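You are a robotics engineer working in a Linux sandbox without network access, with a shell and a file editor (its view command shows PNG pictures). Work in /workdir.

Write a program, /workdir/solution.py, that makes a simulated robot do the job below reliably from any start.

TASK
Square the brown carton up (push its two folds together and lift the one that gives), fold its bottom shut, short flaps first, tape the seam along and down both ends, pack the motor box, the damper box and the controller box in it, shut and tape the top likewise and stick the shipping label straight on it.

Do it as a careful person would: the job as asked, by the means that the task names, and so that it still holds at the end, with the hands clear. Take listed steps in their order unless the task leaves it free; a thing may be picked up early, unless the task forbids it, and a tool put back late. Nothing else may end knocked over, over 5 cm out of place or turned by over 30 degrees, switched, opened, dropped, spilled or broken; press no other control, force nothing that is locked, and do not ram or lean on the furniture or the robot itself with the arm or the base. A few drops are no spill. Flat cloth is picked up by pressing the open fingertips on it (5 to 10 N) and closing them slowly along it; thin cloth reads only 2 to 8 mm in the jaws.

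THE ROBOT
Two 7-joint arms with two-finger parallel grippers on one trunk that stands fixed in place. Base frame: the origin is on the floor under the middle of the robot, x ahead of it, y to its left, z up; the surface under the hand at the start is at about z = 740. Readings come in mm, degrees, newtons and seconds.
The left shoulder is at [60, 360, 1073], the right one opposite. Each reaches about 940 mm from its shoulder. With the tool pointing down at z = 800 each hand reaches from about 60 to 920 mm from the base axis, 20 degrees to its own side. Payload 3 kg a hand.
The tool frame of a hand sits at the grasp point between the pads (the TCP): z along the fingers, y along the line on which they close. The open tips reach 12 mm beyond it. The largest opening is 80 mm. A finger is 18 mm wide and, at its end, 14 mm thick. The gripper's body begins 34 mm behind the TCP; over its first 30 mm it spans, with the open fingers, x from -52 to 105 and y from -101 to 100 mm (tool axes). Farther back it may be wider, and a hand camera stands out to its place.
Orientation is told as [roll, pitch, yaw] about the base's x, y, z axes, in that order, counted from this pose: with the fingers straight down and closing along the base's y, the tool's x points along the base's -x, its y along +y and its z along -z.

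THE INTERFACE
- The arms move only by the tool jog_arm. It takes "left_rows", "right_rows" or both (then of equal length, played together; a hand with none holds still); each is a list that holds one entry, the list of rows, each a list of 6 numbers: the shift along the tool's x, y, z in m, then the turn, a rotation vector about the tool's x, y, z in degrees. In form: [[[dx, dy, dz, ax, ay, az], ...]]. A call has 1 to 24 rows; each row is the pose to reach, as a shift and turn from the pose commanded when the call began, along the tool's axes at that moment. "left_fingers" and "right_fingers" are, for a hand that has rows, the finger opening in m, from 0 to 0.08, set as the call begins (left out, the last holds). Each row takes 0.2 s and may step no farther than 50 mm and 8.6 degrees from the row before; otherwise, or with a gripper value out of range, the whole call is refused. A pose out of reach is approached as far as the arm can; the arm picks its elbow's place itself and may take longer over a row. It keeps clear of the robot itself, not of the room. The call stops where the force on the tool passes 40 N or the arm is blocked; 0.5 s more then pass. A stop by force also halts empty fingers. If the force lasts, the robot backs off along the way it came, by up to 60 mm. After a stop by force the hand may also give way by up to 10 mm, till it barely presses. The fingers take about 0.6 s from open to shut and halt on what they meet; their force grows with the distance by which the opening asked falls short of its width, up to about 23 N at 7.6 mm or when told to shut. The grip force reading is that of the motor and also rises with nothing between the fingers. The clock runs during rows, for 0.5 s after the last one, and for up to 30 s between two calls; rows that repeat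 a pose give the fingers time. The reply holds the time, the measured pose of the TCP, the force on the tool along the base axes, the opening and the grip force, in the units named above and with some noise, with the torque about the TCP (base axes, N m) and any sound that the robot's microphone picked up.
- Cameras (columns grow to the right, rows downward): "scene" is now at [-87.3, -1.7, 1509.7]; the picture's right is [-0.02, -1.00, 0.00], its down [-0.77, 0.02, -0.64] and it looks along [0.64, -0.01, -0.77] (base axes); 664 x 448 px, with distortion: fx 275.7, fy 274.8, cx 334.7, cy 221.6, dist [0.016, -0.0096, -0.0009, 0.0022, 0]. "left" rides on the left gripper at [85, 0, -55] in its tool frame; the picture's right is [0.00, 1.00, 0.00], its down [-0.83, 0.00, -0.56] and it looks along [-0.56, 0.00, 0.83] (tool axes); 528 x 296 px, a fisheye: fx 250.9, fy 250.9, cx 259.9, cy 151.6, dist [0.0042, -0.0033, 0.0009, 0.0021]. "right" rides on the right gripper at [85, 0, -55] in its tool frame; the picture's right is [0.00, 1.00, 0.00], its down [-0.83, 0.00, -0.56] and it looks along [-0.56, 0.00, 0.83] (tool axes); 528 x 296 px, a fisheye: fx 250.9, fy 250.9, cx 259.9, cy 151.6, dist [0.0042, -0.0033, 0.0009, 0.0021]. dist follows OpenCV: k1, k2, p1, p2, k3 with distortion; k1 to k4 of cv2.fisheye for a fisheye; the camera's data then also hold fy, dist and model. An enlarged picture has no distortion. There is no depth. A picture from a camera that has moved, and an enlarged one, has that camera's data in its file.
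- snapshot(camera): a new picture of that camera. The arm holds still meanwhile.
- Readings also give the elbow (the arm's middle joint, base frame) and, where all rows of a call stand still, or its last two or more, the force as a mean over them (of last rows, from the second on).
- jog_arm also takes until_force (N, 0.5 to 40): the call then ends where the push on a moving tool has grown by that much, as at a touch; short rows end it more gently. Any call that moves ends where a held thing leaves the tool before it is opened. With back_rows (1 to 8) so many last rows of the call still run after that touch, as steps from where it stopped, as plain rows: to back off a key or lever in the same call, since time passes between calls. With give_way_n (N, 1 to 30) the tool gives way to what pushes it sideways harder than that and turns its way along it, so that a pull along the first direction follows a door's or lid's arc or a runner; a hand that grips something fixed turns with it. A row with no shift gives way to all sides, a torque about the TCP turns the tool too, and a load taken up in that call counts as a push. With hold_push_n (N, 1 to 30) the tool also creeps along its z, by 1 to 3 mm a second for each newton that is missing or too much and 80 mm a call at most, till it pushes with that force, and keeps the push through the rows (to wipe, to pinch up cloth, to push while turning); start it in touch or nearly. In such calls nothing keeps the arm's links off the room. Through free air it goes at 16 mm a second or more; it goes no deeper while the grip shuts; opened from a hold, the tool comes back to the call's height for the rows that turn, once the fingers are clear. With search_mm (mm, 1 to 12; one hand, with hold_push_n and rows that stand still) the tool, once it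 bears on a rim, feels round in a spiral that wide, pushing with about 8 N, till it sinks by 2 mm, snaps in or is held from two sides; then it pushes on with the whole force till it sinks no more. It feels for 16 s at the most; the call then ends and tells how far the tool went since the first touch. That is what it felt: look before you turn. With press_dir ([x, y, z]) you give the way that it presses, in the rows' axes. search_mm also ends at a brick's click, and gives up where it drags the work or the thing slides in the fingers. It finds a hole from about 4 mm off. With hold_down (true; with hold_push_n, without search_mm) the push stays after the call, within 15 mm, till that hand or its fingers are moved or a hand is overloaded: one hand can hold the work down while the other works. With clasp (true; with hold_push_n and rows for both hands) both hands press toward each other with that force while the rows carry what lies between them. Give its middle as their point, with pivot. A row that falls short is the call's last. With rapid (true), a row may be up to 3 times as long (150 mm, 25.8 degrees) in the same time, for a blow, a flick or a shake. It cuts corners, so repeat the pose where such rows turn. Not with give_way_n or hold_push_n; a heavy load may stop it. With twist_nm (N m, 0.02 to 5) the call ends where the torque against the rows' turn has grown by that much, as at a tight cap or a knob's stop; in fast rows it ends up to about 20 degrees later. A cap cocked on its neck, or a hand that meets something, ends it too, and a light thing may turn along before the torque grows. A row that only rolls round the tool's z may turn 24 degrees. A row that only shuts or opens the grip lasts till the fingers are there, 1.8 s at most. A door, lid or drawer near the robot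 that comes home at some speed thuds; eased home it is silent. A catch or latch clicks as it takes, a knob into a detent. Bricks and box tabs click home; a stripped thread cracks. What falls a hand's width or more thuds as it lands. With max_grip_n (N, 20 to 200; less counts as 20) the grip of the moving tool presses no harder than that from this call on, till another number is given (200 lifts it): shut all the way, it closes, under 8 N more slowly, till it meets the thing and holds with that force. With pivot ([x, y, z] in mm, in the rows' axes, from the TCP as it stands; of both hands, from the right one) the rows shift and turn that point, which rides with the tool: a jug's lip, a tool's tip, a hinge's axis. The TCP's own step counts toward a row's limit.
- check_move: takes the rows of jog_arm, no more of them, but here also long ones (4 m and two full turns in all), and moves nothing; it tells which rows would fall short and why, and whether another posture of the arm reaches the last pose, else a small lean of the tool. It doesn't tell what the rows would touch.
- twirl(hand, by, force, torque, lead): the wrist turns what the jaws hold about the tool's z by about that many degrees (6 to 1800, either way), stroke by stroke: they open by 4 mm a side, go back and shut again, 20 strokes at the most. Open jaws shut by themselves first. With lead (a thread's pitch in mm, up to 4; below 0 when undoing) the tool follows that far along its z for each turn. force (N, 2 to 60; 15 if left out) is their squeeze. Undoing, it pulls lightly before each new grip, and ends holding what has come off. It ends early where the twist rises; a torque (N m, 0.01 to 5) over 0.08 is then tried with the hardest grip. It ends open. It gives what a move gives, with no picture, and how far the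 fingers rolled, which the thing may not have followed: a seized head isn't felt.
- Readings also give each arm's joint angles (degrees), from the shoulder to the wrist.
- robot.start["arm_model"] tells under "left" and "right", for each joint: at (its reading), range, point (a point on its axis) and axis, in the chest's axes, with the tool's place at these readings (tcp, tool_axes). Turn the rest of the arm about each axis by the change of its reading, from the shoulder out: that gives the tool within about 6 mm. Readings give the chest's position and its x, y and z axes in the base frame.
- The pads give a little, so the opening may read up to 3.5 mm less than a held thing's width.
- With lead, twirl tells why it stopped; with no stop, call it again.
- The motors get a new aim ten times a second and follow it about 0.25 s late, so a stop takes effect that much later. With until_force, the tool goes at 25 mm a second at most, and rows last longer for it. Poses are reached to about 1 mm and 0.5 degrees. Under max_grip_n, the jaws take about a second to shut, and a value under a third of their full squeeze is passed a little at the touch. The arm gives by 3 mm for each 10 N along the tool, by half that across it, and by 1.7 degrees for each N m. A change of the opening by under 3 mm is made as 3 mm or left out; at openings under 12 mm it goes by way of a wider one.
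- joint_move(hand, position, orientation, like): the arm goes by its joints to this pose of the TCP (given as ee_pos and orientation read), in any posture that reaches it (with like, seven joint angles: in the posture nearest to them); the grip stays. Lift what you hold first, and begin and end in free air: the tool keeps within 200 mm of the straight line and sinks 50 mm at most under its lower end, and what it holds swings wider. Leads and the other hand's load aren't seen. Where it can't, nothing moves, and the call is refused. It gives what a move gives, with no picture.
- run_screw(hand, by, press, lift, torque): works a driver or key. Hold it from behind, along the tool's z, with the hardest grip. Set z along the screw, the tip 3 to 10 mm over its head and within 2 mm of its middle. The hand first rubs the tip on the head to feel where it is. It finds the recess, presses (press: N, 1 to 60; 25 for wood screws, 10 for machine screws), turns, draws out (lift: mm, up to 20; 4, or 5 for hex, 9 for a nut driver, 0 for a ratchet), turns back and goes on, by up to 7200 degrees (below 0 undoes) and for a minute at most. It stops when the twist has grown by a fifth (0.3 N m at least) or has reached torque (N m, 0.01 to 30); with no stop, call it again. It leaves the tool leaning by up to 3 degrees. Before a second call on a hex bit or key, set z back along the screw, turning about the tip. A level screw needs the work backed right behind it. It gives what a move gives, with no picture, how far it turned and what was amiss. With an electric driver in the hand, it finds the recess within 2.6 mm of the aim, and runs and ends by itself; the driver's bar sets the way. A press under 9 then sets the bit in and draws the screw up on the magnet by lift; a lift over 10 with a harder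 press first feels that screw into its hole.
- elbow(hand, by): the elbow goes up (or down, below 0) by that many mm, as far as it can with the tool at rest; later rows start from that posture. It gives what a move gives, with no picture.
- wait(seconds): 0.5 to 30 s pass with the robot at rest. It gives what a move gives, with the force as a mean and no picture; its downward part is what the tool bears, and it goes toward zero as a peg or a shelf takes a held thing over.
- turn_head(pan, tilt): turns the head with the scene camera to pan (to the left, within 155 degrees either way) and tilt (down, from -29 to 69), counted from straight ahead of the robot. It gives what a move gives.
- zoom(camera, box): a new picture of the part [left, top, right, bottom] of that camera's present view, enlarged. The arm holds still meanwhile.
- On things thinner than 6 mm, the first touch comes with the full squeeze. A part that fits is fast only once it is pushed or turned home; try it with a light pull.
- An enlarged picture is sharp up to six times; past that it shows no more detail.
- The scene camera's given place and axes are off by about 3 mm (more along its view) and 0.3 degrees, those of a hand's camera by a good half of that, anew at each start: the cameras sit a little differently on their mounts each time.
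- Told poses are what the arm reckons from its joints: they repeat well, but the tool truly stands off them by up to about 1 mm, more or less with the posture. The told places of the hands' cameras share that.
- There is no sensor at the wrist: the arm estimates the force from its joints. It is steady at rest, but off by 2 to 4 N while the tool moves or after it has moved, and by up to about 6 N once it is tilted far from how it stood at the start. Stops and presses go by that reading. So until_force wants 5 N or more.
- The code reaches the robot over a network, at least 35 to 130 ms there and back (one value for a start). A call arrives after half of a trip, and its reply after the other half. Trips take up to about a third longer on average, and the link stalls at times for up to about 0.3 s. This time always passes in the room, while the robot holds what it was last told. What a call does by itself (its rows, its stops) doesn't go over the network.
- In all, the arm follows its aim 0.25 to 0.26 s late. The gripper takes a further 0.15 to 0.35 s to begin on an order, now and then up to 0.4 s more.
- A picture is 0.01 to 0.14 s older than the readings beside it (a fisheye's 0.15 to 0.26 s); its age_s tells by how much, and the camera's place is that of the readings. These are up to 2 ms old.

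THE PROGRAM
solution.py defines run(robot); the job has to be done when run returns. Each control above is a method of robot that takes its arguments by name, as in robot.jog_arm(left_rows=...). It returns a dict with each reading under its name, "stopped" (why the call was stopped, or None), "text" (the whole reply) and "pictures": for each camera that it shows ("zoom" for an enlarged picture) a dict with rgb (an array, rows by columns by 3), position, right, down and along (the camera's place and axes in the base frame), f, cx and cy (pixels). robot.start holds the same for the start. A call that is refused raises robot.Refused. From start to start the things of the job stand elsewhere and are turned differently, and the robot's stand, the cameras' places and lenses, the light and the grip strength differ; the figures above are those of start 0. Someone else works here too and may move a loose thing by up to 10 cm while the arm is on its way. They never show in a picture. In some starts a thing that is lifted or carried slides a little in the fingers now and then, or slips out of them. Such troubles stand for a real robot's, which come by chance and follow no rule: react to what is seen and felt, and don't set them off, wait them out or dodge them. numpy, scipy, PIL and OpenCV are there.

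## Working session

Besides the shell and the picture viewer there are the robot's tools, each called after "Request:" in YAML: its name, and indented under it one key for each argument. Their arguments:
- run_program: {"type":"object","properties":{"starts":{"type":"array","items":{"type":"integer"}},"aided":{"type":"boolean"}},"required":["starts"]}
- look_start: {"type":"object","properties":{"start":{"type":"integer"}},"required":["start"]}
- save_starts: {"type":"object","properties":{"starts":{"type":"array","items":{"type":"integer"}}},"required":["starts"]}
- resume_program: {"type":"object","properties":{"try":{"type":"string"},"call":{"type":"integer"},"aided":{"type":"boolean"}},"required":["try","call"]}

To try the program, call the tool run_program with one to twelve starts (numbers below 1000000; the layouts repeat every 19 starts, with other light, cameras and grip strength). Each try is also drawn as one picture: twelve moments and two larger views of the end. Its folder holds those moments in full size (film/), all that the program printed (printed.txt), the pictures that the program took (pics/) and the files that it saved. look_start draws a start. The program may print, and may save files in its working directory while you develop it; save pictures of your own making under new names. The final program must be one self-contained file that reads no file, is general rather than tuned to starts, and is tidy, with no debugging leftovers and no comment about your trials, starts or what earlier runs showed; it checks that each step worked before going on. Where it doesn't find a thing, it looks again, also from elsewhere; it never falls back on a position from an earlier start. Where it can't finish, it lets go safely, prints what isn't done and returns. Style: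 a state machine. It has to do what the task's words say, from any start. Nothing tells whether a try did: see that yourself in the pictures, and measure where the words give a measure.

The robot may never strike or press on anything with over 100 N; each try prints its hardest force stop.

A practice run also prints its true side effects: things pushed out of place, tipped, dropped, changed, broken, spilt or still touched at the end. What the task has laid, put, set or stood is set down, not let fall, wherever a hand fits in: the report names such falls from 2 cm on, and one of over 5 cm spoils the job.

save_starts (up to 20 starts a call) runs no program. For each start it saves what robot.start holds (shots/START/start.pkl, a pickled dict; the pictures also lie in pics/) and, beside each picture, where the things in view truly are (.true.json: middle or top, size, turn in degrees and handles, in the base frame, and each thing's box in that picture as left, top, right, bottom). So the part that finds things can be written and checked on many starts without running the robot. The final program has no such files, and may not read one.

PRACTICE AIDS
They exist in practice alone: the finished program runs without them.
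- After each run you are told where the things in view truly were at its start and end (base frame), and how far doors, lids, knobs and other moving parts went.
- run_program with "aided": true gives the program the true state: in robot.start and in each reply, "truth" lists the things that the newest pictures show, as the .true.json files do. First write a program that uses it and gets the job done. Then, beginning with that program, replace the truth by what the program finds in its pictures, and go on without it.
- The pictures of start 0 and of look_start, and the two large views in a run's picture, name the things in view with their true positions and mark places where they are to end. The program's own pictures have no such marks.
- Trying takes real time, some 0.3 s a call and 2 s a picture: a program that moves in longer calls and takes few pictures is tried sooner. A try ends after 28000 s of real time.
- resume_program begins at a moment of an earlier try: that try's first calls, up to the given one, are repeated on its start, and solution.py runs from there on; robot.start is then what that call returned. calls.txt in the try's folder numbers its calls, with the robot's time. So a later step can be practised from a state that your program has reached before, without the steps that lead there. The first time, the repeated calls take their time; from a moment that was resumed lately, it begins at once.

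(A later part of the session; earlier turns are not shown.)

```bash
cd /workdir && ls && ls src dev && wc -l src/*.py dev/*.py
```

```text
dev
pics
runs
shots
solution.py
src
start0
tmp
dev:
build.py
cases.py
dry.py
dry2.py
dryall.sh
ik.py
kin.py
lib0.py
parkmap.py
patch.py
sites.py
t.py
v_scene.py
x_collect.py

src:
a_geometry.py
b_kinematics.py
c_things.py
d_poses.py
e_arms.py
f_plans.py
g_eyes.py
h_job.py
    91 src/a_geometry.py
    60 src/b_kinematics.py
   189 src/c_things.py
   152 src/d_poses.py
    89 src/e_arms.py
   112 src/f_plans.py
   264 src/g_eyes.py
   591 src/h_job.py
    16 dev/build.py
    19 dev/cases.py
    48 dev/dry.py
    85 dev/dry2.py
    57 dev/ik.py
    28 dev/kin.py
   275 dev/lib0.py
    22 dev/parkmap.py
   106 dev/patch.py
    18 dev/sites.py
    14 dev/t.py
    26 dev/v_scene.py
     5 dev/x_collect.py
  2267 total
```

```bash
cd /workdir && cat src/a_geometry.py src/b_kinematics.py
```

```text
"""Square up, shut, tape, pack and label a carton with two arms.

Lengths are in mm and angles in degrees, in the base frame. A pose is a pair (position, rotation
matrix) of a hand's tool frame.
"""
from dataclasses import dataclass, field, replace
from itertools import product

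import cv2
import numpy as np
from scipy.optimize import least_squares
from scipy.spatial.transform import Rotation

X, Y, Z = np.eye(3)
HANDS = ("left", "right")
SIDE = {"left": 1, "right": -1}
TABLE = 740.0


class Trouble(Exception):
    """A step did not go as it should."""


# ---------------------------------------------------------------- geometry

def sin(angle):
    return np.sin(np.radians(angle))


def cos(angle):
    return np.cos(np.radians(angle))


def wrap(angle, period=360):
    return (angle + period / 2) % period - period / 2


def unit(vector):
    return np.asarray(vector, float) / np.linalg.norm(vector)


def heading(angle):
    return np.array([cos(angle), sin(angle), 0.0])


def bearing(vector):
    return np.degrees(np.arctan2(vector[1], vector[0]))


def turn(axis, angle):
    return Rotation.from_rotvec(unit(axis) * angle, degrees=True).as_matrix()


def frame(fingers, camera):
    """Tool axes with the fingers along one direction and the camera towards the other."""
    z = unit(fingers)
    x = unit(camera - z * (camera @ z))
    return np.column_stack([x, np.cross(z, x), z])


def pitched(side, lean=0):
    """Fingers down, camera towards `side`, the hand leaning that way."""
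    return frame(-Z * cos(lean) - side * sin(lean), side * cos(lean) - Z * sin(lean))


def rolled(side, lean=0):
    """Fingers down, jaws along `side`, the hand leaning that way, camera to the right of it."""
    return frame(-Z * cos(lean) - side * sin(lean), np.cross(side, Z))


def placed(point, axes, spot):
    """The pose that puts a spot of the tool on a point."""
    return point - axes @ np.asarray(spot, float), axes


def touching(point, axes, normal):
    """The pose in which the rounded fingertips touch a surface at a point between them."""
    return placed(point + normal * (4 + 5 * abs(normal @ axes[:, 0])), axes, (0, 0, 8))


def shifted(pose, shift):
    return pose[0] + shift, pose[1]


def between(a, b, share):
    rotation = Rotation.from_matrix(a[1].T @ b[1]).as_rotvec()
    return a[0] + (b[0] - a[0]) * share, a[1] @ Rotation.from_rotvec(rotation * share).as_matrix()


def grid(xs, ys, zs):
    return np.array(list(product(xs, ys, zs)), float)


# ---------------------------------------------------------------- kinematics

SHOULDER = {"left": np.array([60.0, 360, 1073]), "right": np.array([60.0, -360, 1073])}
GOOD_RANGE = np.array([[-120, 120], [-99, 99], [-140, 140], [25, 174], [-164, 164], [-10, 179],
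                       [-209, 119]])
UPPER_ARM, FOREARM, WRIST = np.array([82.5, 0, 316]), np.array([-82.5, 0, 384]), np.array([-88, 0, 207])


def about(axis, angles):
    return Rotation.from_rotvec(np.outer(angles, axis)).as_matrix()


def postures(hand, pose):
    """Joint angles that reach a pose, with a mark each: far from the limits, elbow up."""
    mirror = np.diag([1, -SIDE[hand], 1])
    q7 = np.radians(np.arange(-208, 119, 2.0))
    flange = mirror @ pose[1] @ mirror @ about(Z, -q7)
    span = mirror @ (SHOULDER[hand] - pose[0]) + flange @ WRIST
    upper, fore = np.linalg.norm(UPPER_ARM), np.linalg.norm(FOREARM)
    bend = ((span ** 2).sum(1) - upper ** 2 - fore ** 2) / (2 * upper * fore)
    q4 = np.arccos(np.clip(bend, -1, 1)) + np.arccos(316 / upper) + np.arccos(384 / fore)
    in_forearm = -about(Y, -q4) @ UPPER_ARM - FOREARM
    in_flange = np.einsum("nji,nj->ni", flange, span)
    rise = in_forearm[:, 2] / np.hypot(in_flange[:, 0], in_flange[:, 2])
    reached = (np.abs(bend) < 1) & (np.abs(rise) < 1)
    joints, marks = [], []
    for branch in (1, -1):
        q6 = np.arctan2(-in_flange[:, 0], in_flange[:, 2]) + branch * np.arccos(np.clip(rise, -1, 1))
        tipped = np.einsum("nij,nj->ni", about(Y, q6), in_flange)
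        q5 = np.arctan2(in_forearm[:, 1], in_forearm[:, 0]) - np.arctan2(tipped[:, 1], tipped[:, 0])
        arm = flange @ about(Y, -q6) @ about(Z, -q5) @ about(Y, -q4)
        line = span / np.linalg.norm(span, axis=1, keepdims=True)
        elbow = arm @ UPPER_ARM
        swivel = np.degrees(np.arctan2((elbow * np.cross(Z, line)).sum(1),
                                       elbow[:, 2] - (elbow * line).sum(1) * line[:, 2]))
        for sign in (1, -1):
            q = np.degrees(np.column_stack([
                np.arctan2(sign * arm[:, 1, 2], sign * arm[:, 0, 2]),
                sign * np.arccos(np.clip(arm[:, 2, 2], -1, 1)),
                np.arctan2(sign * arm[:, 2, 1], -sign * arm[:, 2, 0]), q4, q5, q6, q7]))
            q[:, 4:6] = wrap(q[:, 4:6])
            margin = np.minimum(q - GOOD_RANGE[:, 0], GOOD_RANGE[:, 1] - q).min(1)
            mark = np.minimum(margin, 45) - 0.006 * (swivel - 10) ** 2 - 0.03 * np.abs(q[:, 2])
            joints.append(q[reached])
            marks.append(mark[reached])
    return np.vstack(joints), np.concatenate(marks)


def comfort(hand, *poses):
    """How easily an arm takes up the hardest of some poses; below 0 it may not."""
    return min(postures(hand, pose)[1].max(initial=-100) for pose in poses)


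def best_posture(hand, pose):
    joints, marks = postures(hand, pose)
    if not len(marks):
        raise Trouble(f"the {hand} arm cannot reach there")
    return joints[marks.argmax()]
```

```bash
cd /workdir && cat src/c_things.py src/d_poses.py
```

```text
# ---------------------------------------------------------------- things

@dataclass(frozen=True)
class Thing:
    """Something on the table. Its own axes are e, along its yaw, and n, to the left of that."""
    x: float
    y: float
    yaw: float

    @property
    def e(self):
        return heading(self.yaw)

    @property
    def n(self):
        return heading(self.yaw + 90)

    def at(self, along=0, across=0, up=0):
        return np.array([self.x, self.y, TABLE + up]) + along * self.e + across * self.n

    def spread(self, points):
        """Points given in the thing's own axes, in the base frame."""
        return self.at() + points @ np.array([self.e, self.n, Z])

    def part(self, along, across, *size):
        return Block(*self.at(along, across)[:2], self.yaw, *size)

    def offset(self, other):
        return np.hypot(self.x - other.x, self.y - other.y)

    def toward(self, other, share):
        return replace(self, x=self.x + (other.x - self.x) * share, y=self.y + (other.y - self.y) * share,
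                       yaw=self.yaw + (other.yaw - self.yaw) * share)


@dataclass(frozen=True)
class Block(Thing):
    length: float
    width: float
    height: float
    base: float = 0

    def solids(self):
        return [self.spread(grid((-self.length / 2, self.length / 2), (-self.width / 2, self.width / 2),
                                 (self.base, self.base + self.height)))]

    def blocks(self):
        return [self]

    def points(self):
        shares = np.linspace(-0.5, 0.5, 5)
        return self.spread(grid(shares * self.length, shares * self.width, (self.base,)))

    def distance(self, points):
        """How near some points come. Heights are known well, so a gap in height counts double."""
        local = (points - self.at()) @ np.array([self.e, self.n, Z]).T
        outside = (np.abs(local) - (self.length / 2, self.width / 2, self.base + self.height)) * (1, 1, 2)
        return (np.linalg.norm(np.maximum(outside, 0), axis=1) + np.minimum(outside.max(1), 0)).min()


@dataclass(frozen=True)
class Gun(Thing):
    """The tape gun on its side; e runs from the handle to the roller."""

    def solids(self):
        """Its red parts: the handle and the hub of the roll."""
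        hub = [36 * X + 10 * Y + 55 * Z + 38 * heading(angle) for angle in range(0, 360, 20)]
        return [self.spread(grid((-152, -26), (-29, -7), (12, 46))), self.spread(np.array(hub))]

    def blocks(self):
        return [self.part(-89, -18, 126, 24, 48), self.part(36, 10, 106, 106, 58),
                self.part(110, -30, 90, 66, 58)]


@dataclass(frozen=True)
class Label(Thing):
    """The shipping label on its feeder; e points to the end that stands free."""
    up: float = 75

    def solids(self):
        return [self.spread(grid((-57, 57), (-38, 38), (self.up,)))]

    def blocks(self):
        return [self.part(-26, 0, 118, 120, 75), self.part(0, 0, 114, 76, 76)]


LYING, BOTTOM_UP, ON_END, UPRIGHT = "lying", "bottom up", "on end", "upright"
LONG, SHORT, CARD, FLAP = 220.0, 150.5, 3.5, 75.0
LONG_HINGE, SHORT_HINGE = 51.3, 47.5


@dataclass(frozen=True)
class Carton(Thing):
    """The carton. Lying, x and y are the middle of the wall it lies on; else those of its outline.

    shear is the angle between its walls; the flap angles are those of the upper flaps, left,
    right, near and far, counted inward from straight up.
    """
    stance: str
    shear: float = 90
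    left: float = 0
    right: float = 0
    near: float = 0
    far: float = 0

    @property
    def rim(self):
        """Height of the upper long flaps' hinges."""
        return 2 * LONG_HINGE + (FLAP if self.stance == BOTTOM_UP else 1)

    @property
    def outline(self):
        """Length along e and height of the carton with one end shut and the other open."""
        size = LONG + 2 * CARD, 2 * LONG_HINGE + 1 + FLAP
        return size[::-1] if self.stance == ON_END else size

    def solids(self):
        """The corners of its walls and flaps."""
        slant = heading(self.shear) * SHORT / 2
        lower = 90 if self.stance == UPRIGHT else 0
        panels = []
        for middle, along, size, hinge, upper in (
                (slant, -X, LONG, LONG_HINGE, self.left), (-slant, X, LONG, LONG_HINGE, self.right),
                (-X * LONG / 2, -unit(slant), SHORT, SHORT_HINGE, self.near),
                (X * LONG / 2, unit(slant), SHORT, SHORT_HINGE, self.far)):
            out = np.cross(along, Z)
            middle = middle + out * CARD / 2
            panels.append(middle + grid((-.5, .5), (-.5, .5), (-1, 1)) @ [along * size, out * CARD, Z * hinge])
            for end, angle in ((Z, upper), (-Z, lower)):
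                axes = [along * (size - 3), (out * cos(angle) + end * sin(angle)) * CARD,
                        (end * cos(angle) - out * sin(angle)) * FLAP]
                panels.append(middle + end * hinge + grid((-.5, .5), (-.5, .5), (0, 1)) @ axes)
        panels = np.array(panels)
        if self.stance == LYING:
            panels = (panels + slant + CARD * Y) @ [X, Z, -Y]
        elif self.stance == ON_END:
            panels = panels @ [-Z, Y, X] + (FLAP / 2 - 0.5, 0, LONG / 2 + CARD)
        else:
            panels = panels + Z * (self.rim - LONG_HINGE)
        return list(self.spread(panels))

    def points(self):
        """Points all over its walls and flaps."""
        weights = np.array([np.kron(np.kron([a, 1 - a], [.5, .5]), [b, 1 - b])
                            for a in np.linspace(0, 1, 7) for b in (0, .5, 1)])
        return np.vstack(weights @ np.array(self.solids()))

    def blocks(self):
        corners = (np.vstack(self.solids()) - self.at()) @ np.array([self.e, self.n, Z]).T
        low, high = corners.min(0), corners.max(0)
        return [self.part(*(low + high)[:2] / 2, *(high - low)[:2], high[2])]


BOX_SIZES = {"motor box": (56, 56, 50), "damper box": (70, 45, 35), "controller box": (90, 52, 30)}


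@dataclass(frozen=True)
class Bench:
    """The free part of the table: its front and left edges, and the foot of the leaflet at its back."""
    front: float
    left: float
    leaflet: Block

    def blocks(self):
        slope = [self.leaflet.part(100 + 0.64 * (height - 54), 0, 200, self.leaflet.width, height)
                 for height in range(54, 271, 54)]
        columns = [Block(*SHOULDER[hand][:2], 0, 220, 220, 600) for hand in HANDS]
        return slope + columns + [Block(self.front + 300, self.left + 210, 0, 600, 400, 45)]


HAND_BODY = np.vstack([
    grid((-20, 20), np.linspace(-101, 101, 9), (-34,)),
    grid((-30, 30), np.linspace(-98, 98, 9), (-70, -100)),
    grid((-52,), (-13, 13), (-45, -85)),
    [(x, y, z) for y in (-14, 14) for x, z in ((50, -58), (75, -58), (95, -45), (110, -65), (88, -80))],
    [(52 * cos(a), 52 * sin(a), z) for a in range(0, 360, 45) for z in (-110, -160, -210, -260)]])


def hand_points(pose, opening=80):
    half = opening / 2
    fingers = np.vstack([grid((-9, 9), (-half - 14, -half, half, half + 14), (12, 0)),
                         grid((-10, 10), (-half - 24, half + 24), (-20,))])
    return pose[0] + np.vstack([HAND_BODY, fingers]) @ pose[1].T


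def clearance(points, things):
    return min((block.distance(points) for thing in things for block in thing.blocks()), default=999)


# ---------------------------------------------------------------- where the hands go

def pressing_pose(thing, along, up, camera):
    """Fingertips on top of a thing, to slide it."""
    return placed(thing.at(along, 0, up), pitched(heading(thing.yaw + camera)), (0, 0, 12))


def backing_pose(carton, lean=0, back=0, up=0):
    """The left fingertips on the table behind the lying carton's left fold."""
    point = carton.at(-LONG / 2 - 1 - back, 0, 1.5 + up + 18 * sin(lean))
    return placed(point, pitched(-carton.e, lean), (-9, 0, 12))


def raising_pose(carton, shear, push=0, up=0):
    """One right finger behind the right fold and, once that is up, the other on the upper wall."""
    depth = np.interp(shear, (2, 30, 60, 78, 100, 135), (0.5, 4, 7.5, 12.5, 13.5, 15))
    along = LONG / 2 + SHORT * cos(shear) + CARD * sin(shear) + depth * max(-0.18, -cos(shear) / sin(shear))
    height = CARD + SHORT * sin(shear) - CARD * cos(shear) - depth
    return placed(carton.at(along - push, 0, height + up), rolled(carton.e, 10), (0, -40, 12))


def lifting_pose(carton, back=0):
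    """The left jaws round the upper flap on the near side of the lying carton."""
    point = carton.at(SHORT * cos(carton.shear), -107, 1.5 * CARD + SHORT * sin(carton.shear))
    return placed(point, frame(heading(carton.yaw + 75), -carton.e), (0, 0, back))


def pinching_pose(carton, back=0):
    """The left jaws round the left long flap, from above."""
    flap = Z * cos(carton.left) - carton.n * sin(carton.left)
    axes = frame(carton.e * sin(15) - flap * cos(15), -carton.e)
    return placed(carton.at(-10, 77, carton.rim) + 56 * flap, axes, (0, 0, back))


def short_flap_pose(carton, hand, angle, radius, lean=15, gap=0):
    """A hand's inner finger on the outside of its short flap."""
    out = -SIDE[hand] * carton.e
    point = (carton.at(up=carton.rim - 4) + out * LONG / 2 + radius * (Z * cos(angle) - out * sin(angle))
             + (7.75 + gap) * (out * cos(angle) + Z * sin(angle)))
    return placed(point, rolled(out, lean), (0, 47, 6))


def long_flap_pose(carton, hand, angle, radius=None):
    """A hand's fingertips on the outside of its long flap."""
    out = SIDE[hand] * carton.n
    radius = radius or np.interp(angle, (35, 50, 70, 86), (58, 52, 42, 38))
    normal = out * cos(angle) + Z * sin(angle)
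    point = carton.at(up=carton.rim) + 77 * out + radius * (Z * cos(angle) - out * sin(angle))
    return touching(point + normal * CARD / 2, pitched(out, np.interp(angle, (-60, 0), (50, 35))), normal)


def spreading_pose(carton, hand, angle, radius, gap=0):
    """A hand's fingertips on the inside of its long flap, which stands out by `angle`."""
    out = SIDE[hand] * carton.n
    normal = Z * sin(angle) - out * cos(angle)
    point = carton.at(up=carton.rim) + 75 * out + radius * (Z * cos(angle) + out * sin(angle))
    return touching(point + gap * normal, pitched(out, 22), normal)


def seam_holding_pose(carton, up):
    """The left fingertips on both long flaps near the close end of the seam."""
    axes = pitched(heading(carton.yaw + 140), 35)
    return placed(carton.at(-65, 0, carton.rim + up), axes, (7.3, 0, 11.3))


def side_holding_pose(carton, up, out=0):
    """The left fingertips on the carton's left edge, clear of the tape."""
    return placed(carton.at(30, 64 + out, carton.rim + up), pitched(carton.n, 35), (7.3, 0, 11.3))


ROLLER = np.array([-183.5, -32, 0])


def gun_grip(gun):
    return gun.at(-42, -18, 29), pitched(-gun.e)


def taping_pose(carton, along, up, tilt=0, roller=ROLLER):
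    """The right hand with the gun's roller at a place in the plane of the seam."""
    axes = frame(carton.n, Z * cos(tilt) - carton.e * sin(tilt))
    return placed(carton.at(along, 0, carton.rim + up), axes, roller)


def clasping_pose(carton, hand, roll, lift, gap):
    """A hand's fingertips on its side wall, the carton rolled away from the robot by `roll`."""
    length, height = carton.outline
    along, up = (-3, 25) if carton.stance == ON_END else (-30, 40)
    out, rolling = SIDE[hand] * carton.n, turn(carton.n, roll)
    middle = carton.at(up=(height * cos(roll) + length * sin(roll)) / 2 + lift)
    point = middle + rolling @ (along * carton.e + up * Z) + out * (SHORT / 2 + CARD + gap)
    camera = rolling @ -carton.e
    return touching(point, turn(np.cross(out, camera), roll / 8) @ frame(-out, camera), out)


def box_grips(box, lean=0, along=0, dip=10):
    """The ways to take a box across its width, camera up; each with the box as seen that way."""
    turns = (0, 90, 180, 270) if box.length == box.width else (0, 180)
    boxes = [replace(box, yaw=wrap(box.yaw + angle)) for angle in turns]
    return [(box_grip(turned, lean, along, dip), turned) for turned in boxes]


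def box_grip(box, lean=0, along=0, dip=10):
    return box.at(along, 0, box.base + box.height - dip), pitched(box.e, -lean)


@dataclass(frozen=True)
class Berth:
    """Where a box goes in the carton, and the hold on it that keeps the hand off the walls."""
    across: float
    base: float
    sidestep: float
    hold: tuple


BERTHS = {"motor box": Berth(-42, 5, 0, (30, -8, 7)),
          "damper box": Berth(24, 7, 8, (18, 25, 4)),
          "controller box": Berth(-25, 55, 0, (20, -5, 7))}


def packed_box(carton, name):
    berth = BERTHS[name]
    return Block(*carton.at(0, berth.across)[:2], carton.yaw - 90, *BOX_SIZES[name], berth.base)


def peeling_pose(label, pitch, roll, out, up):
    """The jaws above and below the label's free end."""
    return label.at(out, 0, label.up + up), frame(-label.e * cos(pitch) - Z * sin(pitch), roll * label.n)


def laying_pose(label, roll, out, up):
    """The jaws that hold the label's near end, `out` from its far end."""
    return peeling_pose(label, 55, roll, out - 57, up)


def viewing_pose(point, distance, azimuth):
    """A hand with its camera looking down at a point from one side."""
    side = heading(azimuth)
    return placed(point + distance * (side * cos(57) + Z * sin(57)), pitched(side, 8), (85, 0, -55))


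def swinging(hand, start, end):
    """Poses from one to the other, turning the way round that the wrist can."""
    def wrist_yaw(pose):
        middle = bearing(pose[0] - SHOULDER[hand]) - 135 * SIDE[hand]
        return middle + wrap(bearing(pose[1][:, 0]) - middle)

    angle = wrist_yaw(end) - wrist_yaw(start)
    unturned = end[0], turn(Z, -angle) @ end[1]
    steps = [(between(start, unturned, share), share) for share in (0.25, 0.5, 0.75, 1)]
    return [(point, turn(Z, angle * share) @ axes) for (point, axes), share in steps]
```

```bash
cd /workdir && cat src/e_arms.py src/f_plans.py
```

```text
# ---------------------------------------------------------------- moving

FINGERS_DOWN = np.diag([-1.0, 1, -1])
REST = {hand: (np.array([430.0, 500 * SIDE[hand], 1120]), pitched(heading(135 * SIDE[hand]))) for hand in HANDS}


class Slip(Trouble):
    """What a hand held has left it."""


class Arms:
    """Both arms, moved by poses in the base frame."""

    def __init__(self, robot):
        self.robot = robot
        self.reading = robot.start
        self.aim = {hand: self.pose(hand) for hand in HANDS}

    def pose(self, hand):
        axes = Rotation.from_euler("xyz", self.reading[f"{hand}_orientation"], degrees=True).as_matrix()
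        return np.array(self.reading[f"{hand}_ee_pos"], float), axes @ FINGERS_DOWN

    def force(self, hand):
        return np.array(self.reading[f"{hand}_wrist_force"], float)

    def width(self, hand):
        return self.reading[f"{hand}_grip_width"]

    def settle(self, reply, aims):
        """Take in a move's reply; raise if the move did not get through."""
        self.reading = reply
        self.aim.update(aims)
        astray = "out of reach" in reply["text"] and any(
            np.linalg.norm(self.pose(hand)[0] - aim[0]) > 8 for hand, aim in aims.items())
        if reply["stopped"] or astray:
            self.aim.update({hand: self.pose(hand) for hand in aims})
            reason = reply["stopped"] or "a pose was out of reach"
            raise Slip(reason) if "left the tool" in reason else Trouble(reason)

    def glide(self, step=40, swing=7, grip=None, **ways):
        """Take one hand, or both in step, through poses: at most `step` and `swing` a row."""
        paths = {hand: [self.aim[hand]] for hand in ways}
        for goals in zip(*ways.values()):
            legs = [(hand, paths[hand][-1], goal) for hand, goal in zip(ways, goals)]
            rows = int(np.ceil(max(max(1, np.linalg.norm(b[0] - a[0]) / step,
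                                       np.degrees(Rotation.from_matrix(a[1].T @ b[1]).magnitude()) / swing)
                                   for _, a, b in legs)))
            for hand, a, b in legs:
                paths[hand] += [between(a, b, (row + 1) / rows) for row in range(rows)]
        for first in range(1, len(paths[next(iter(ways))]), 24):
            call, aims = {}, {}
            for hand, path in paths.items():
                (origin, axes), poses = self.aim[hand], path[first:first + 24]
                call[f"{hand}_rows"] = [[
                    (axes.T @ (point - origin) / 1000).tolist()
                    + Rotation.from_matrix(axes.T @ turned).as_rotvec(degrees=True).tolist()
                    for point, turned in poses]]
                if grip is not None and first == 1:
                    call[f"{hand}_fingers"] = float(grip) / 1000
                aims[hand] = poses[-1]
            self.settle(self.robot.jog_arm(**call), aims)

    def move(self, hand, *poses, **how):
        self.glide(**{hand: poses}, **how)

    def move_both(self, pose_of, thing, *keys, **how):
        """Both hands through the poses that pose_of(thing, hand, *key) gives."""
        self.glide(**{hand: [pose_of(thing, hand, *key) for key in keys] for hand in HANDS}, **how)

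    def shift(self, hand, *shifts, **how):
        self.move(hand, *[shifted(self.aim[hand], shift) for shift in shifts], **how)

    def grip(self, hand, opening):
        self.move(hand, *[self.aim[hand]] * 3, grip=opening)
        return self.width(hand)

    def travel(self, hand, pose, then=None):
        """Go to a pose through free air, in the posture that suits the pose to come."""
        angles = Rotation.from_matrix(pose[1] @ FINGERS_DOWN).as_euler("xyz", degrees=True)
        reply = self.robot.joint_move(hand=hand, position=pose[0].tolist(), orientation=angles.tolist(),
                                      like=best_posture(hand, then or pose).tolist())
        self.settle(reply, {hand: pose})

    def rest(self, *hands):
        for hand in hands:
            if np.linalg.norm(self.aim[hand][0] - REST[hand][0]) > 1:
                self.travel(hand, REST[hand])


# ---------------------------------------------------------------- choosing places

@dataclass
class Plan:
    """The telling poses of a piece of work, and the shapes that the carton takes in it."""
    moves: list
    shapes: list = field(default_factory=list)
    opening: float = 80
    margin: float = 25

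    def points(self):
        return np.vstack([hand_points(pose, self.opening) for _, pose in self.moves]
                         + [shape.points() for shape in self.shapes])

    def rating(self, things, to_beat=-np.inf):
        """Above 0 the work can be done; at 40 the joints are at ease and the margin is kept."""
        rating = 40 * min(1, clearance(self.points(), things) / self.margin)
        for hand, pose in self.moves:
            if rating <= to_beat:
                break
            rating = min(rating, comfort(hand, pose))
        return rating


def choose(options, plan_of, things, cost=lambda option: 0):
    """The option whose rating less its cost is highest, and that rating."""
    best, best_rating, best_score = None, -np.inf, -np.inf
    for option in sorted(options, key=cost):
        if 40 - cost(option) <= best_score:
            break
        rating = plan_of(option).rating(things, best_score + cost(option))
        if rating - cost(option) > best_score:
            best, best_rating, best_score = option, rating, rating - cost(option)
    return best, best_rating


def squaring_plan(carton):
    square = replace(carton, shear=85)
    moves = ([("right", raising_pose(carton, shear, push)) for shear, push in ((2, -14), (45, 0), (135, 0))]
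             + [("left", backing_pose(carton, lean, 10)) for lean in (0, 22)]
             + [("left", lifting_pose(square, back)) for back in (0, 50)])
    return Plan(moves, [replace(carton, shear=shear) for shear in (2, 90, 115, 138)])


def folding_plan(site):
    cartons = replace(site, stance=BOTTOM_UP), replace(site, stance=UPRIGHT)
    moves = [(hand, short_flap_pose(carton, hand, *key))
             for carton in cartons for hand in HANDS for key in ((0, 100, 15, 20), (100, 52, 25))]
    return Plan(moves + [("left", pinching_pose(carton, 50)) for carton in cartons], list(cartons))


def rolled_site(site, stance):
    return replace(site, stance=stance, yaw=min(site.yaw, 8))


def packing_carton(site):
    return replace(rolled_site(site, UPRIGHT), left=-40, right=-40)


def working_plan(site):
    """Taping, turning over and packing, which all happen at one place."""
    first, second = replace(site, stance=BOTTOM_UP), replace(site, stance=UPRIGHT)
    on_end, opened = rolled_site(site, ON_END), replace(rolled_site(site, UPRIGHT), left=-80, right=-80)
    moves = []
    for carton in (second, first):
        moves += [("right", taping_pose(carton, *key)) for key in
                  ((-160, -40, 45), (-120, 8, 50), (150, 60), (135, -50))]
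        moves += [("left", pose) for pose in
                  (seam_holding_pose(carton, 0), side_holding_pose(carton, 0), pinching_pose(carton, 50))]
    for hand in HANDS:
        moves += [(hand, clasping_pose(carton, hand, roll, *key)) for key in ((0, 10), (20, 50))
                  for carton, roll in ((first, 0), (rolled_site(site, BOTTOM_UP), 90), (on_end, 0), (on_end, 90))]
        moves += [(hand, long_flap_pose(first, hand, 86)), (hand, long_flap_pose(opened, hand, -62)),
                  (hand, spreading_pose(opened, hand, 80, 55))]
    moves += [("left", pinching_pose(replace(first, yaw=-45), 50))]
    return Plan(moves, [opened, on_end] + [replace(first, yaw=yaw) for yaw in (site.yaw, -10, -35, -60)])


def choose_sites(carton, bench, things):
    """Where to square the carton, where to tape it, and how to turn it for its short flaps."""
    options = [Carton(x, y, yaw, BOTTOM_UP) for x in np.arange(bench.front + 145, 680, 20)
               for y in range(-280, -60, 20) for yaw in (5, 10, 15, 20, 25)]
    taping, taping_rating = choose(options, working_plan, things, lambda site: 0.02 * (site.y + 280))
    folding, folding_rating = choose([replace(taping, yaw=yaw) for yaw in (-35, -45, -55, -65, -75)],
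                                     folding_plan, things, lambda site: -0.1 * site.yaw)
    options = [replace(carton, x=x, y=y, yaw=yaw) for x in np.arange(bench.front + 100, 680, 20)
               for y in range(-320, 20, 20) for yaw in (-105, -95, -85, -75)]
    squaring, squaring_rating = choose(
        options + [carton], squaring_plan, things,
        lambda site: 0.02 * (site.y + 320) + 0.02 * site.offset(carton) + 0.2 * abs(site.yaw - carton.yaw)
        + 8 * (site is not carton))
    if min(taping_rating, folding_rating, squaring_rating) < -5:
        raise Trouble("there is no room to work on the table")
    return squaring, folding, taping


def taking_plan(hand, pose, box, lift):
    return Plan([(hand, pose), (hand, shifted(pose, lift * Z / 2)), (hand, shifted(pose, lift * Z))],
                opening=jaw_opening(box), margin=12)


def jaw_opening(box):
    return min(80, box.width + 22)


def packing_grip(name, box, things):
    """The right hand's best hold on a box that is to be packed: the box turned to suit, and a rating."""
    (_, turned), rating = choose(box_grips(box, *BERTHS[name].hold),
                                 lambda grip: taking_plan("right", grip[0], box, 190), things)
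    return turned, rating
```

```bash
cd /workdir && cat src/g_eyes.py
```

```text
# ---------------------------------------------------------------- seeing

CAMERA_PLACE = np.array([85.0, 0, -55])
CAMERA_AXES = np.array([[0, 1, 0], [-0.827, 0, -0.562], [-0.562, 0, 0.827]])
CARTON, TAPE, GUN, LABEL = "carton", "tape", "tape gun", "shipping label"

# Hue, its tolerance and least strength, counted from the colour of the table.
TINTS = {CARTON: (-58, 11, 0.24), TAPE: (-60, 9, 0.6), GUN: (-8, 13, 0.5), "motor box": (133, 22, 0.25),
         "damper box": (-80, 10, 0.48), "controller box": (-143, 22, 0.33)}


class Lost(Trouble):
    """A thing is not where it was looked for."""


class View:
    """A picture without distortion, and where it was taken from."""

    def __init__(self, picture, table_tint=None):
        self.origin = np.array(picture["position"])
        self.axes = np.array([picture["right"], picture["down"], picture["along"]])
        self.f, self.centre = picture["f"], np.array([picture["cx"], picture["cy"]])
        levels = np.log(cv2.GaussianBlur(picture["rgb"].astype(np.float32), (0, 0), 0.8) + 4)
        self.light = levels[..., 1]
        self.pixels = np.dstack(np.indices(self.light.shape)[::-1])
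        tint = levels[..., [0, 2]] - levels[..., [1]]
        self.table_tint = self.find_table_tint(tint) if table_tint is None else table_tint
        red, blue = np.moveaxis(tint - self.table_tint, 2, 0)
        self.hue, self.strength = np.degrees(np.arctan2(blue, red)), np.hypot(red, blue)

    def find_table_tint(self, tint):
        """Of the greys at table height the table's is the bluest."""
        greys = tint[self.within((400, 800), (-600, 200)) & (np.abs(tint).max(2) < 0.3)]
        if len(greys) < 500:
            raise Lost("the table is not in view")
        blueness = greys[:, 1] - greys[:, 0]
        return np.median(greys[np.abs(blueness - np.percentile(blueness, 75)) < 0.04], axis=0)

    def project(self, points):
        rays = (points - self.origin) @ self.axes.T
        return rays[..., :2] / np.maximum(rays[..., 2:], 5) * self.f + self.centre

    def lift(self, pixels, up=0):
        """The points at a height over the table that pixels show."""
        rays = (pixels - self.centre) / self.f @ self.axes[:2] + self.axes[2]
        return self.origin + rays * (TABLE + up - self.origin[2]) / np.minimum(rays[..., 2:], -1e-3)

    def within(self, xs, ys, up=0):
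        x, y, _ = np.moveaxis(self.lift(self.pixels, up), 2, 0)
        return (x > xs[0]) & (x < xs[1]) & (y > ys[0]) & (y < ys[1])

    def scale(self, point):
        return self.f / ((point - self.origin) @ self.axes[2])

    def cover(self, solids):
        """The pixels that some convex solids would cover."""
        mask = np.zeros(self.light.shape, np.uint8)
        for solid in solids:
            cv2.fillConvexPoly(mask, cv2.convexHull((self.project(solid) * 16).astype(np.int32)), 1, shift=4)
        return mask

    def tinted(self, name):
        hue, tolerance, strength = TINTS[name]
        return (np.abs(wrap(self.hue - hue)) < tolerance) & (self.strength > strength)

    def table(self):
        return self.strength < 0.05

    def white(self):
        return (self.strength < 0.22) & (self.light > np.percentile(self.light[self.table()], 60) + 0.25)

    def clue(self, name, where=True):
        """For each pixel: 1 where it shows the thing, -1 where it does not, 0 where it may hide it."""
        if name == LABEL:
            return np.where(closed(self.white() & where, 5), 1, -1).astype(np.float32)
        own, plain = self.tinted(name), self.strength < TINTS[name][2]
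        own &= where
        if name in BOX_SIZES:
            own = filled(own & largest_patch(closed(opened(own, 2), self.f // 25)))
            plain |= self.tinted(CARTON)
        return np.where(own, 1, np.where(plain, -1, 0)).astype(np.float32)


def closed(mask, size):
    return cv2.morphologyEx(mask.astype(np.uint8), cv2.MORPH_CLOSE, np.ones((int(size),) * 2)) > 0


def opened(mask, size):
    return cv2.morphologyEx(mask.astype(np.uint8), cv2.MORPH_OPEN, np.ones((int(size),) * 2)) > 0


def largest_patch(mask):
    _, patches, stats, _ = cv2.connectedComponentsWithStats(mask.astype(np.uint8), connectivity=4)
    return patches == 1 + stats[1:, cv2.CC_STAT_AREA].argmax() if len(stats) > 1 else mask


def filled(mask):
    hull = np.zeros(mask.shape, np.uint8)
    if mask.any():
        cv2.fillConvexPoly(hull, cv2.convexHull(cv2.findNonZero(mask.astype(np.uint8))), 1)
    return hull > 0


class Fit:
    """Matches a thing's outline to the clues in some views."""

    def __init__(self, name, views, clues=None):
        self.name, self.views = name, views
        self.clues = [cv2.GaussianBlur(clue, (0, 0), 1.2) for clue in clues or [view.clue(name) for view in views]]

    def score(self, thing):
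        solids = thing.solids()
        return sum(float(cv2.multiply(clue, view.cover(solids), dtype=cv2.CV_32F).sum())
                   for view, clue in zip(self.views, self.clues))

    def improve(self, thing, steps, halvings):
        """Pattern search over some of a thing's fields."""
        best = self.score(thing)
        for scale in 0.5 ** np.arange(halvings + 1):
            for _ in range(12):
                before = best
                for (name, step), sign in product(steps.items(), (1, -1)):
                    trial = replace(thing, **{name: getattr(thing, name) + sign * step * scale})
                    score = self.score(trial)
                    if score > best + 2 * step * scale:
                        thing, best = trial, score
                if best == before:
                    break
        return thing

    def best(self, guesses, steps, halvings):
        rough = [self.improve(guess, steps, 1) for guess in guesses]
        return self.improve(max(rough, key=self.score), steps, halvings)

    def match(self, thing):
        """The share of the telling pixels in and near the outline that agree with it, in the worst view."""
        shares = []
        for view, clue in zip(self.views, self.clues):
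            cover = view.cover(thing.solids())
            near = cv2.dilate(cover, np.ones((3, 3)), iterations=int(np.sqrt(cover.sum()) / 12)) > cover
            inside = clue[cover > 0]
            agreed, against = (inside > 0.3).sum(), (inside < -0.3).sum() + (clue[near] > 0.3).sum()
            shares.append(agreed / max(agreed + against, 0.3 * cover.sum(), 1))
        return min(shares)

    def checked(self, thing, least):
        if self.match(thing) < least:
            raise Lost(f"the {self.name} is not to be seen")
        return thing


def density(view, mask, size):
    """The share of a mask in a square of some size on the table, round each pixel."""
    return cv2.blur(mask.astype(np.float32), (int(size * view.scale(np.array([600, -150, TABLE]))),) * 2)


def peak(view, values, up):
    return view.lift(view.pixels.reshape(-1, 2)[values.argmax()], up)[:2]


def see_bench(view):
    table = largest_patch(opened(view.table() & ~view.white() & view.within((200, 1100), (-800, 500)), 3))
    x, y, _ = view.lift(view.pixels[table]).T
    front, left = np.percentile(x, 0.3) - 2, np.percentile(y, 99.7) + 4
    white = opened(view.white(), 3)
    border = white & ~np.roll(white, -1, axis=0) & np.roll(view.table() & ~white, -3, axis=0)
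    foot = view.lift(view.pixels[border & view.within((front + 300, front + 600), (left - 780, left - 220))])
    if len(foot) < 50:
        raise Lost("the leaflet is not to be seen")
    lines = [(yaw, depth) for yaw in np.arange(-15, 15.5, 1) for depth in (foot @ heading(yaw))[::5]]
    yaw, depth = max(lines, key=lambda line: (np.abs(foot @ heading(line[0]) - line[1]) < 4).sum())
    ends = np.percentile(foot[np.abs(foot @ heading(yaw) - depth) < 5] @ heading(yaw + 90), (1, 99))
    middle = depth * heading(yaw) + ends.mean() * heading(yaw + 90)
    return Bench(front, left, Block(*middle[:2], yaw, 0, max(420, 830 - np.ptp(ends)), 265))


def on_bench(view, bench, up):
    return view.within((bench.front - 40, bench.front + 560), (bench.left - 980, bench.left + 110), up)


def spot(name, view, bench):
    """Find the gun, the label or a box anywhere on the table."""
    clue = view.clue(name, on_bench(view, bench, 30))
    if name == LABEL:
        dark = view.light < np.median(view.light[view.table()]) - 0.4
        place = peak(view, density(view, clue > 0, 65) ** 2 * density(view, dark & view.table(), 150), 75)
        guesses = [Label(*place, yaw) for yaw in (140, 180, 220)]
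    elif name == GUN:
        place = peak(view, density(view, clue > 0, 65), 55)
        guesses = [Gun(*(place - along * heading(yaw)[:2]), yaw) for yaw in range(-60, 61, 30) for along in (36, -89)]
    else:
        place = peak(view, density(view, clue > 0, 70), 25)
        guesses = [Block(*place, yaw, *BOX_SIZES[name]) for yaw in (0, 45, 90, 135)]
    fit = Fit(name, [view], [clue])
    return fit.checked(fit.best(guesses, dict(x=8, y=8, yaw=10), 3), 0.5)


def see(name, view, expected):
    """Measure the gun, the label or a box from near by."""
    fit = Fit(name, [view], [view.clue(name, view.within(expected.x + np.array([-200, 200]), expected.y + np.array([-110, 110]), 40))])
    guesses = [replace(expected, yaw=expected.yaw + angle) for angle in (0, -15, 15)]
    return fit.checked(fit.best(guesses, dict(x=4, y=4, yaw=4), 4), 0.75)


def spot_carton(view, bench, expected):
    """Find the carton anywhere on the table, in one of some expected shapes."""
    card = opened(view.tinted(CARTON) & ~view.tinted(TAPE), 3)
    patch = largest_patch(card & on_bench(view, bench, 0))
    if patch.sum() < 500:
        raise Lost("the carton is not to be seen")
    guesses = []
    for carton, angle in product(expected, (0, -30, 30)):
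        carton = replace(carton, yaw=carton.yaw + angle)
        outline = carton.blocks()[0]
        shift = view.lift(view.pixels[patch].mean(0), outline.height / 2) - outline.at()
        guesses.append(replace(carton, x=carton.x + shift[0], y=carton.y + shift[1]))
    fit = Fit(CARTON, [view])
    return fit.checked(fit.best(guesses, dict(x=16, y=16, yaw=8), 3), 0.7)


def see_carton(views, expected):
    """Measure the carton from two sides; it should be much like one of those expected."""
    fit = Fit(CARTON, views)
    steps = dict(x=6, y=6, yaw=3)
    carton = fit.best(expected, steps, 1)
    if carton.shear > 10 and carton.stance != ON_END:
        steps["shear"] = 4
    if carton.stance in (BOTTOM_UP, UPRIGHT):
        steps.update(left=8, right=8)
        for flap in ("left", "right", "near", "far"):
            carton = max((replace(carton, **{flap: getattr(carton, flap) + change}) for change in range(-90, 91, 15)),
                         key=lambda trial: fit.score(trial) - 5 * abs(getattr(trial, flap) - getattr(carton, flap)))
    return fit.checked(fit.improve(carton, steps, 4), 0.85)


class Eyes:
    """Takes enlarged pictures of places in the room."""

    def __init__(self, robot, arms):
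        self.robot, self.arms = robot, arms
        self.cameras = robot.start["pictures"]
        self.table_tints = {}

    def close_up(self, name, point, radius):
        camera = self.cameras[name]
        if name in HANDS:
            origin, axes = self.arms.pose(name)
            ray = CAMERA_AXES @ (axes.T @ (point - origin) - CAMERA_PLACE)
            pixel = unit(ray[:2]) * np.arccos(unit(ray)[2])
            reach = radius / np.linalg.norm(ray)
        else:
            ray = np.array([camera["right"], camera["down"], camera["along"]]) @ (point - camera["position"])
            pixel, reach = ray[:2] / ray[2], radius / ray[2]
        corners = camera["f"] * (pixel + [[-reach], [reach]]) + (camera["cx"], camera["cy"])
        box = np.clip(corners, 0, np.array(camera["rgb"].shape[1::-1]) - 1)
        picture = self.robot.zoom(camera=name, box=box.astype(int).ravel().tolist())["pictures"]["zoom"]
        view = View(picture, self.table_tints.get(name))
        self.table_tints[name] = view.table_tint
        return view

    def overview(self):
        return self.close_up("scene", np.array([620, -180, TABLE]), 450)
```

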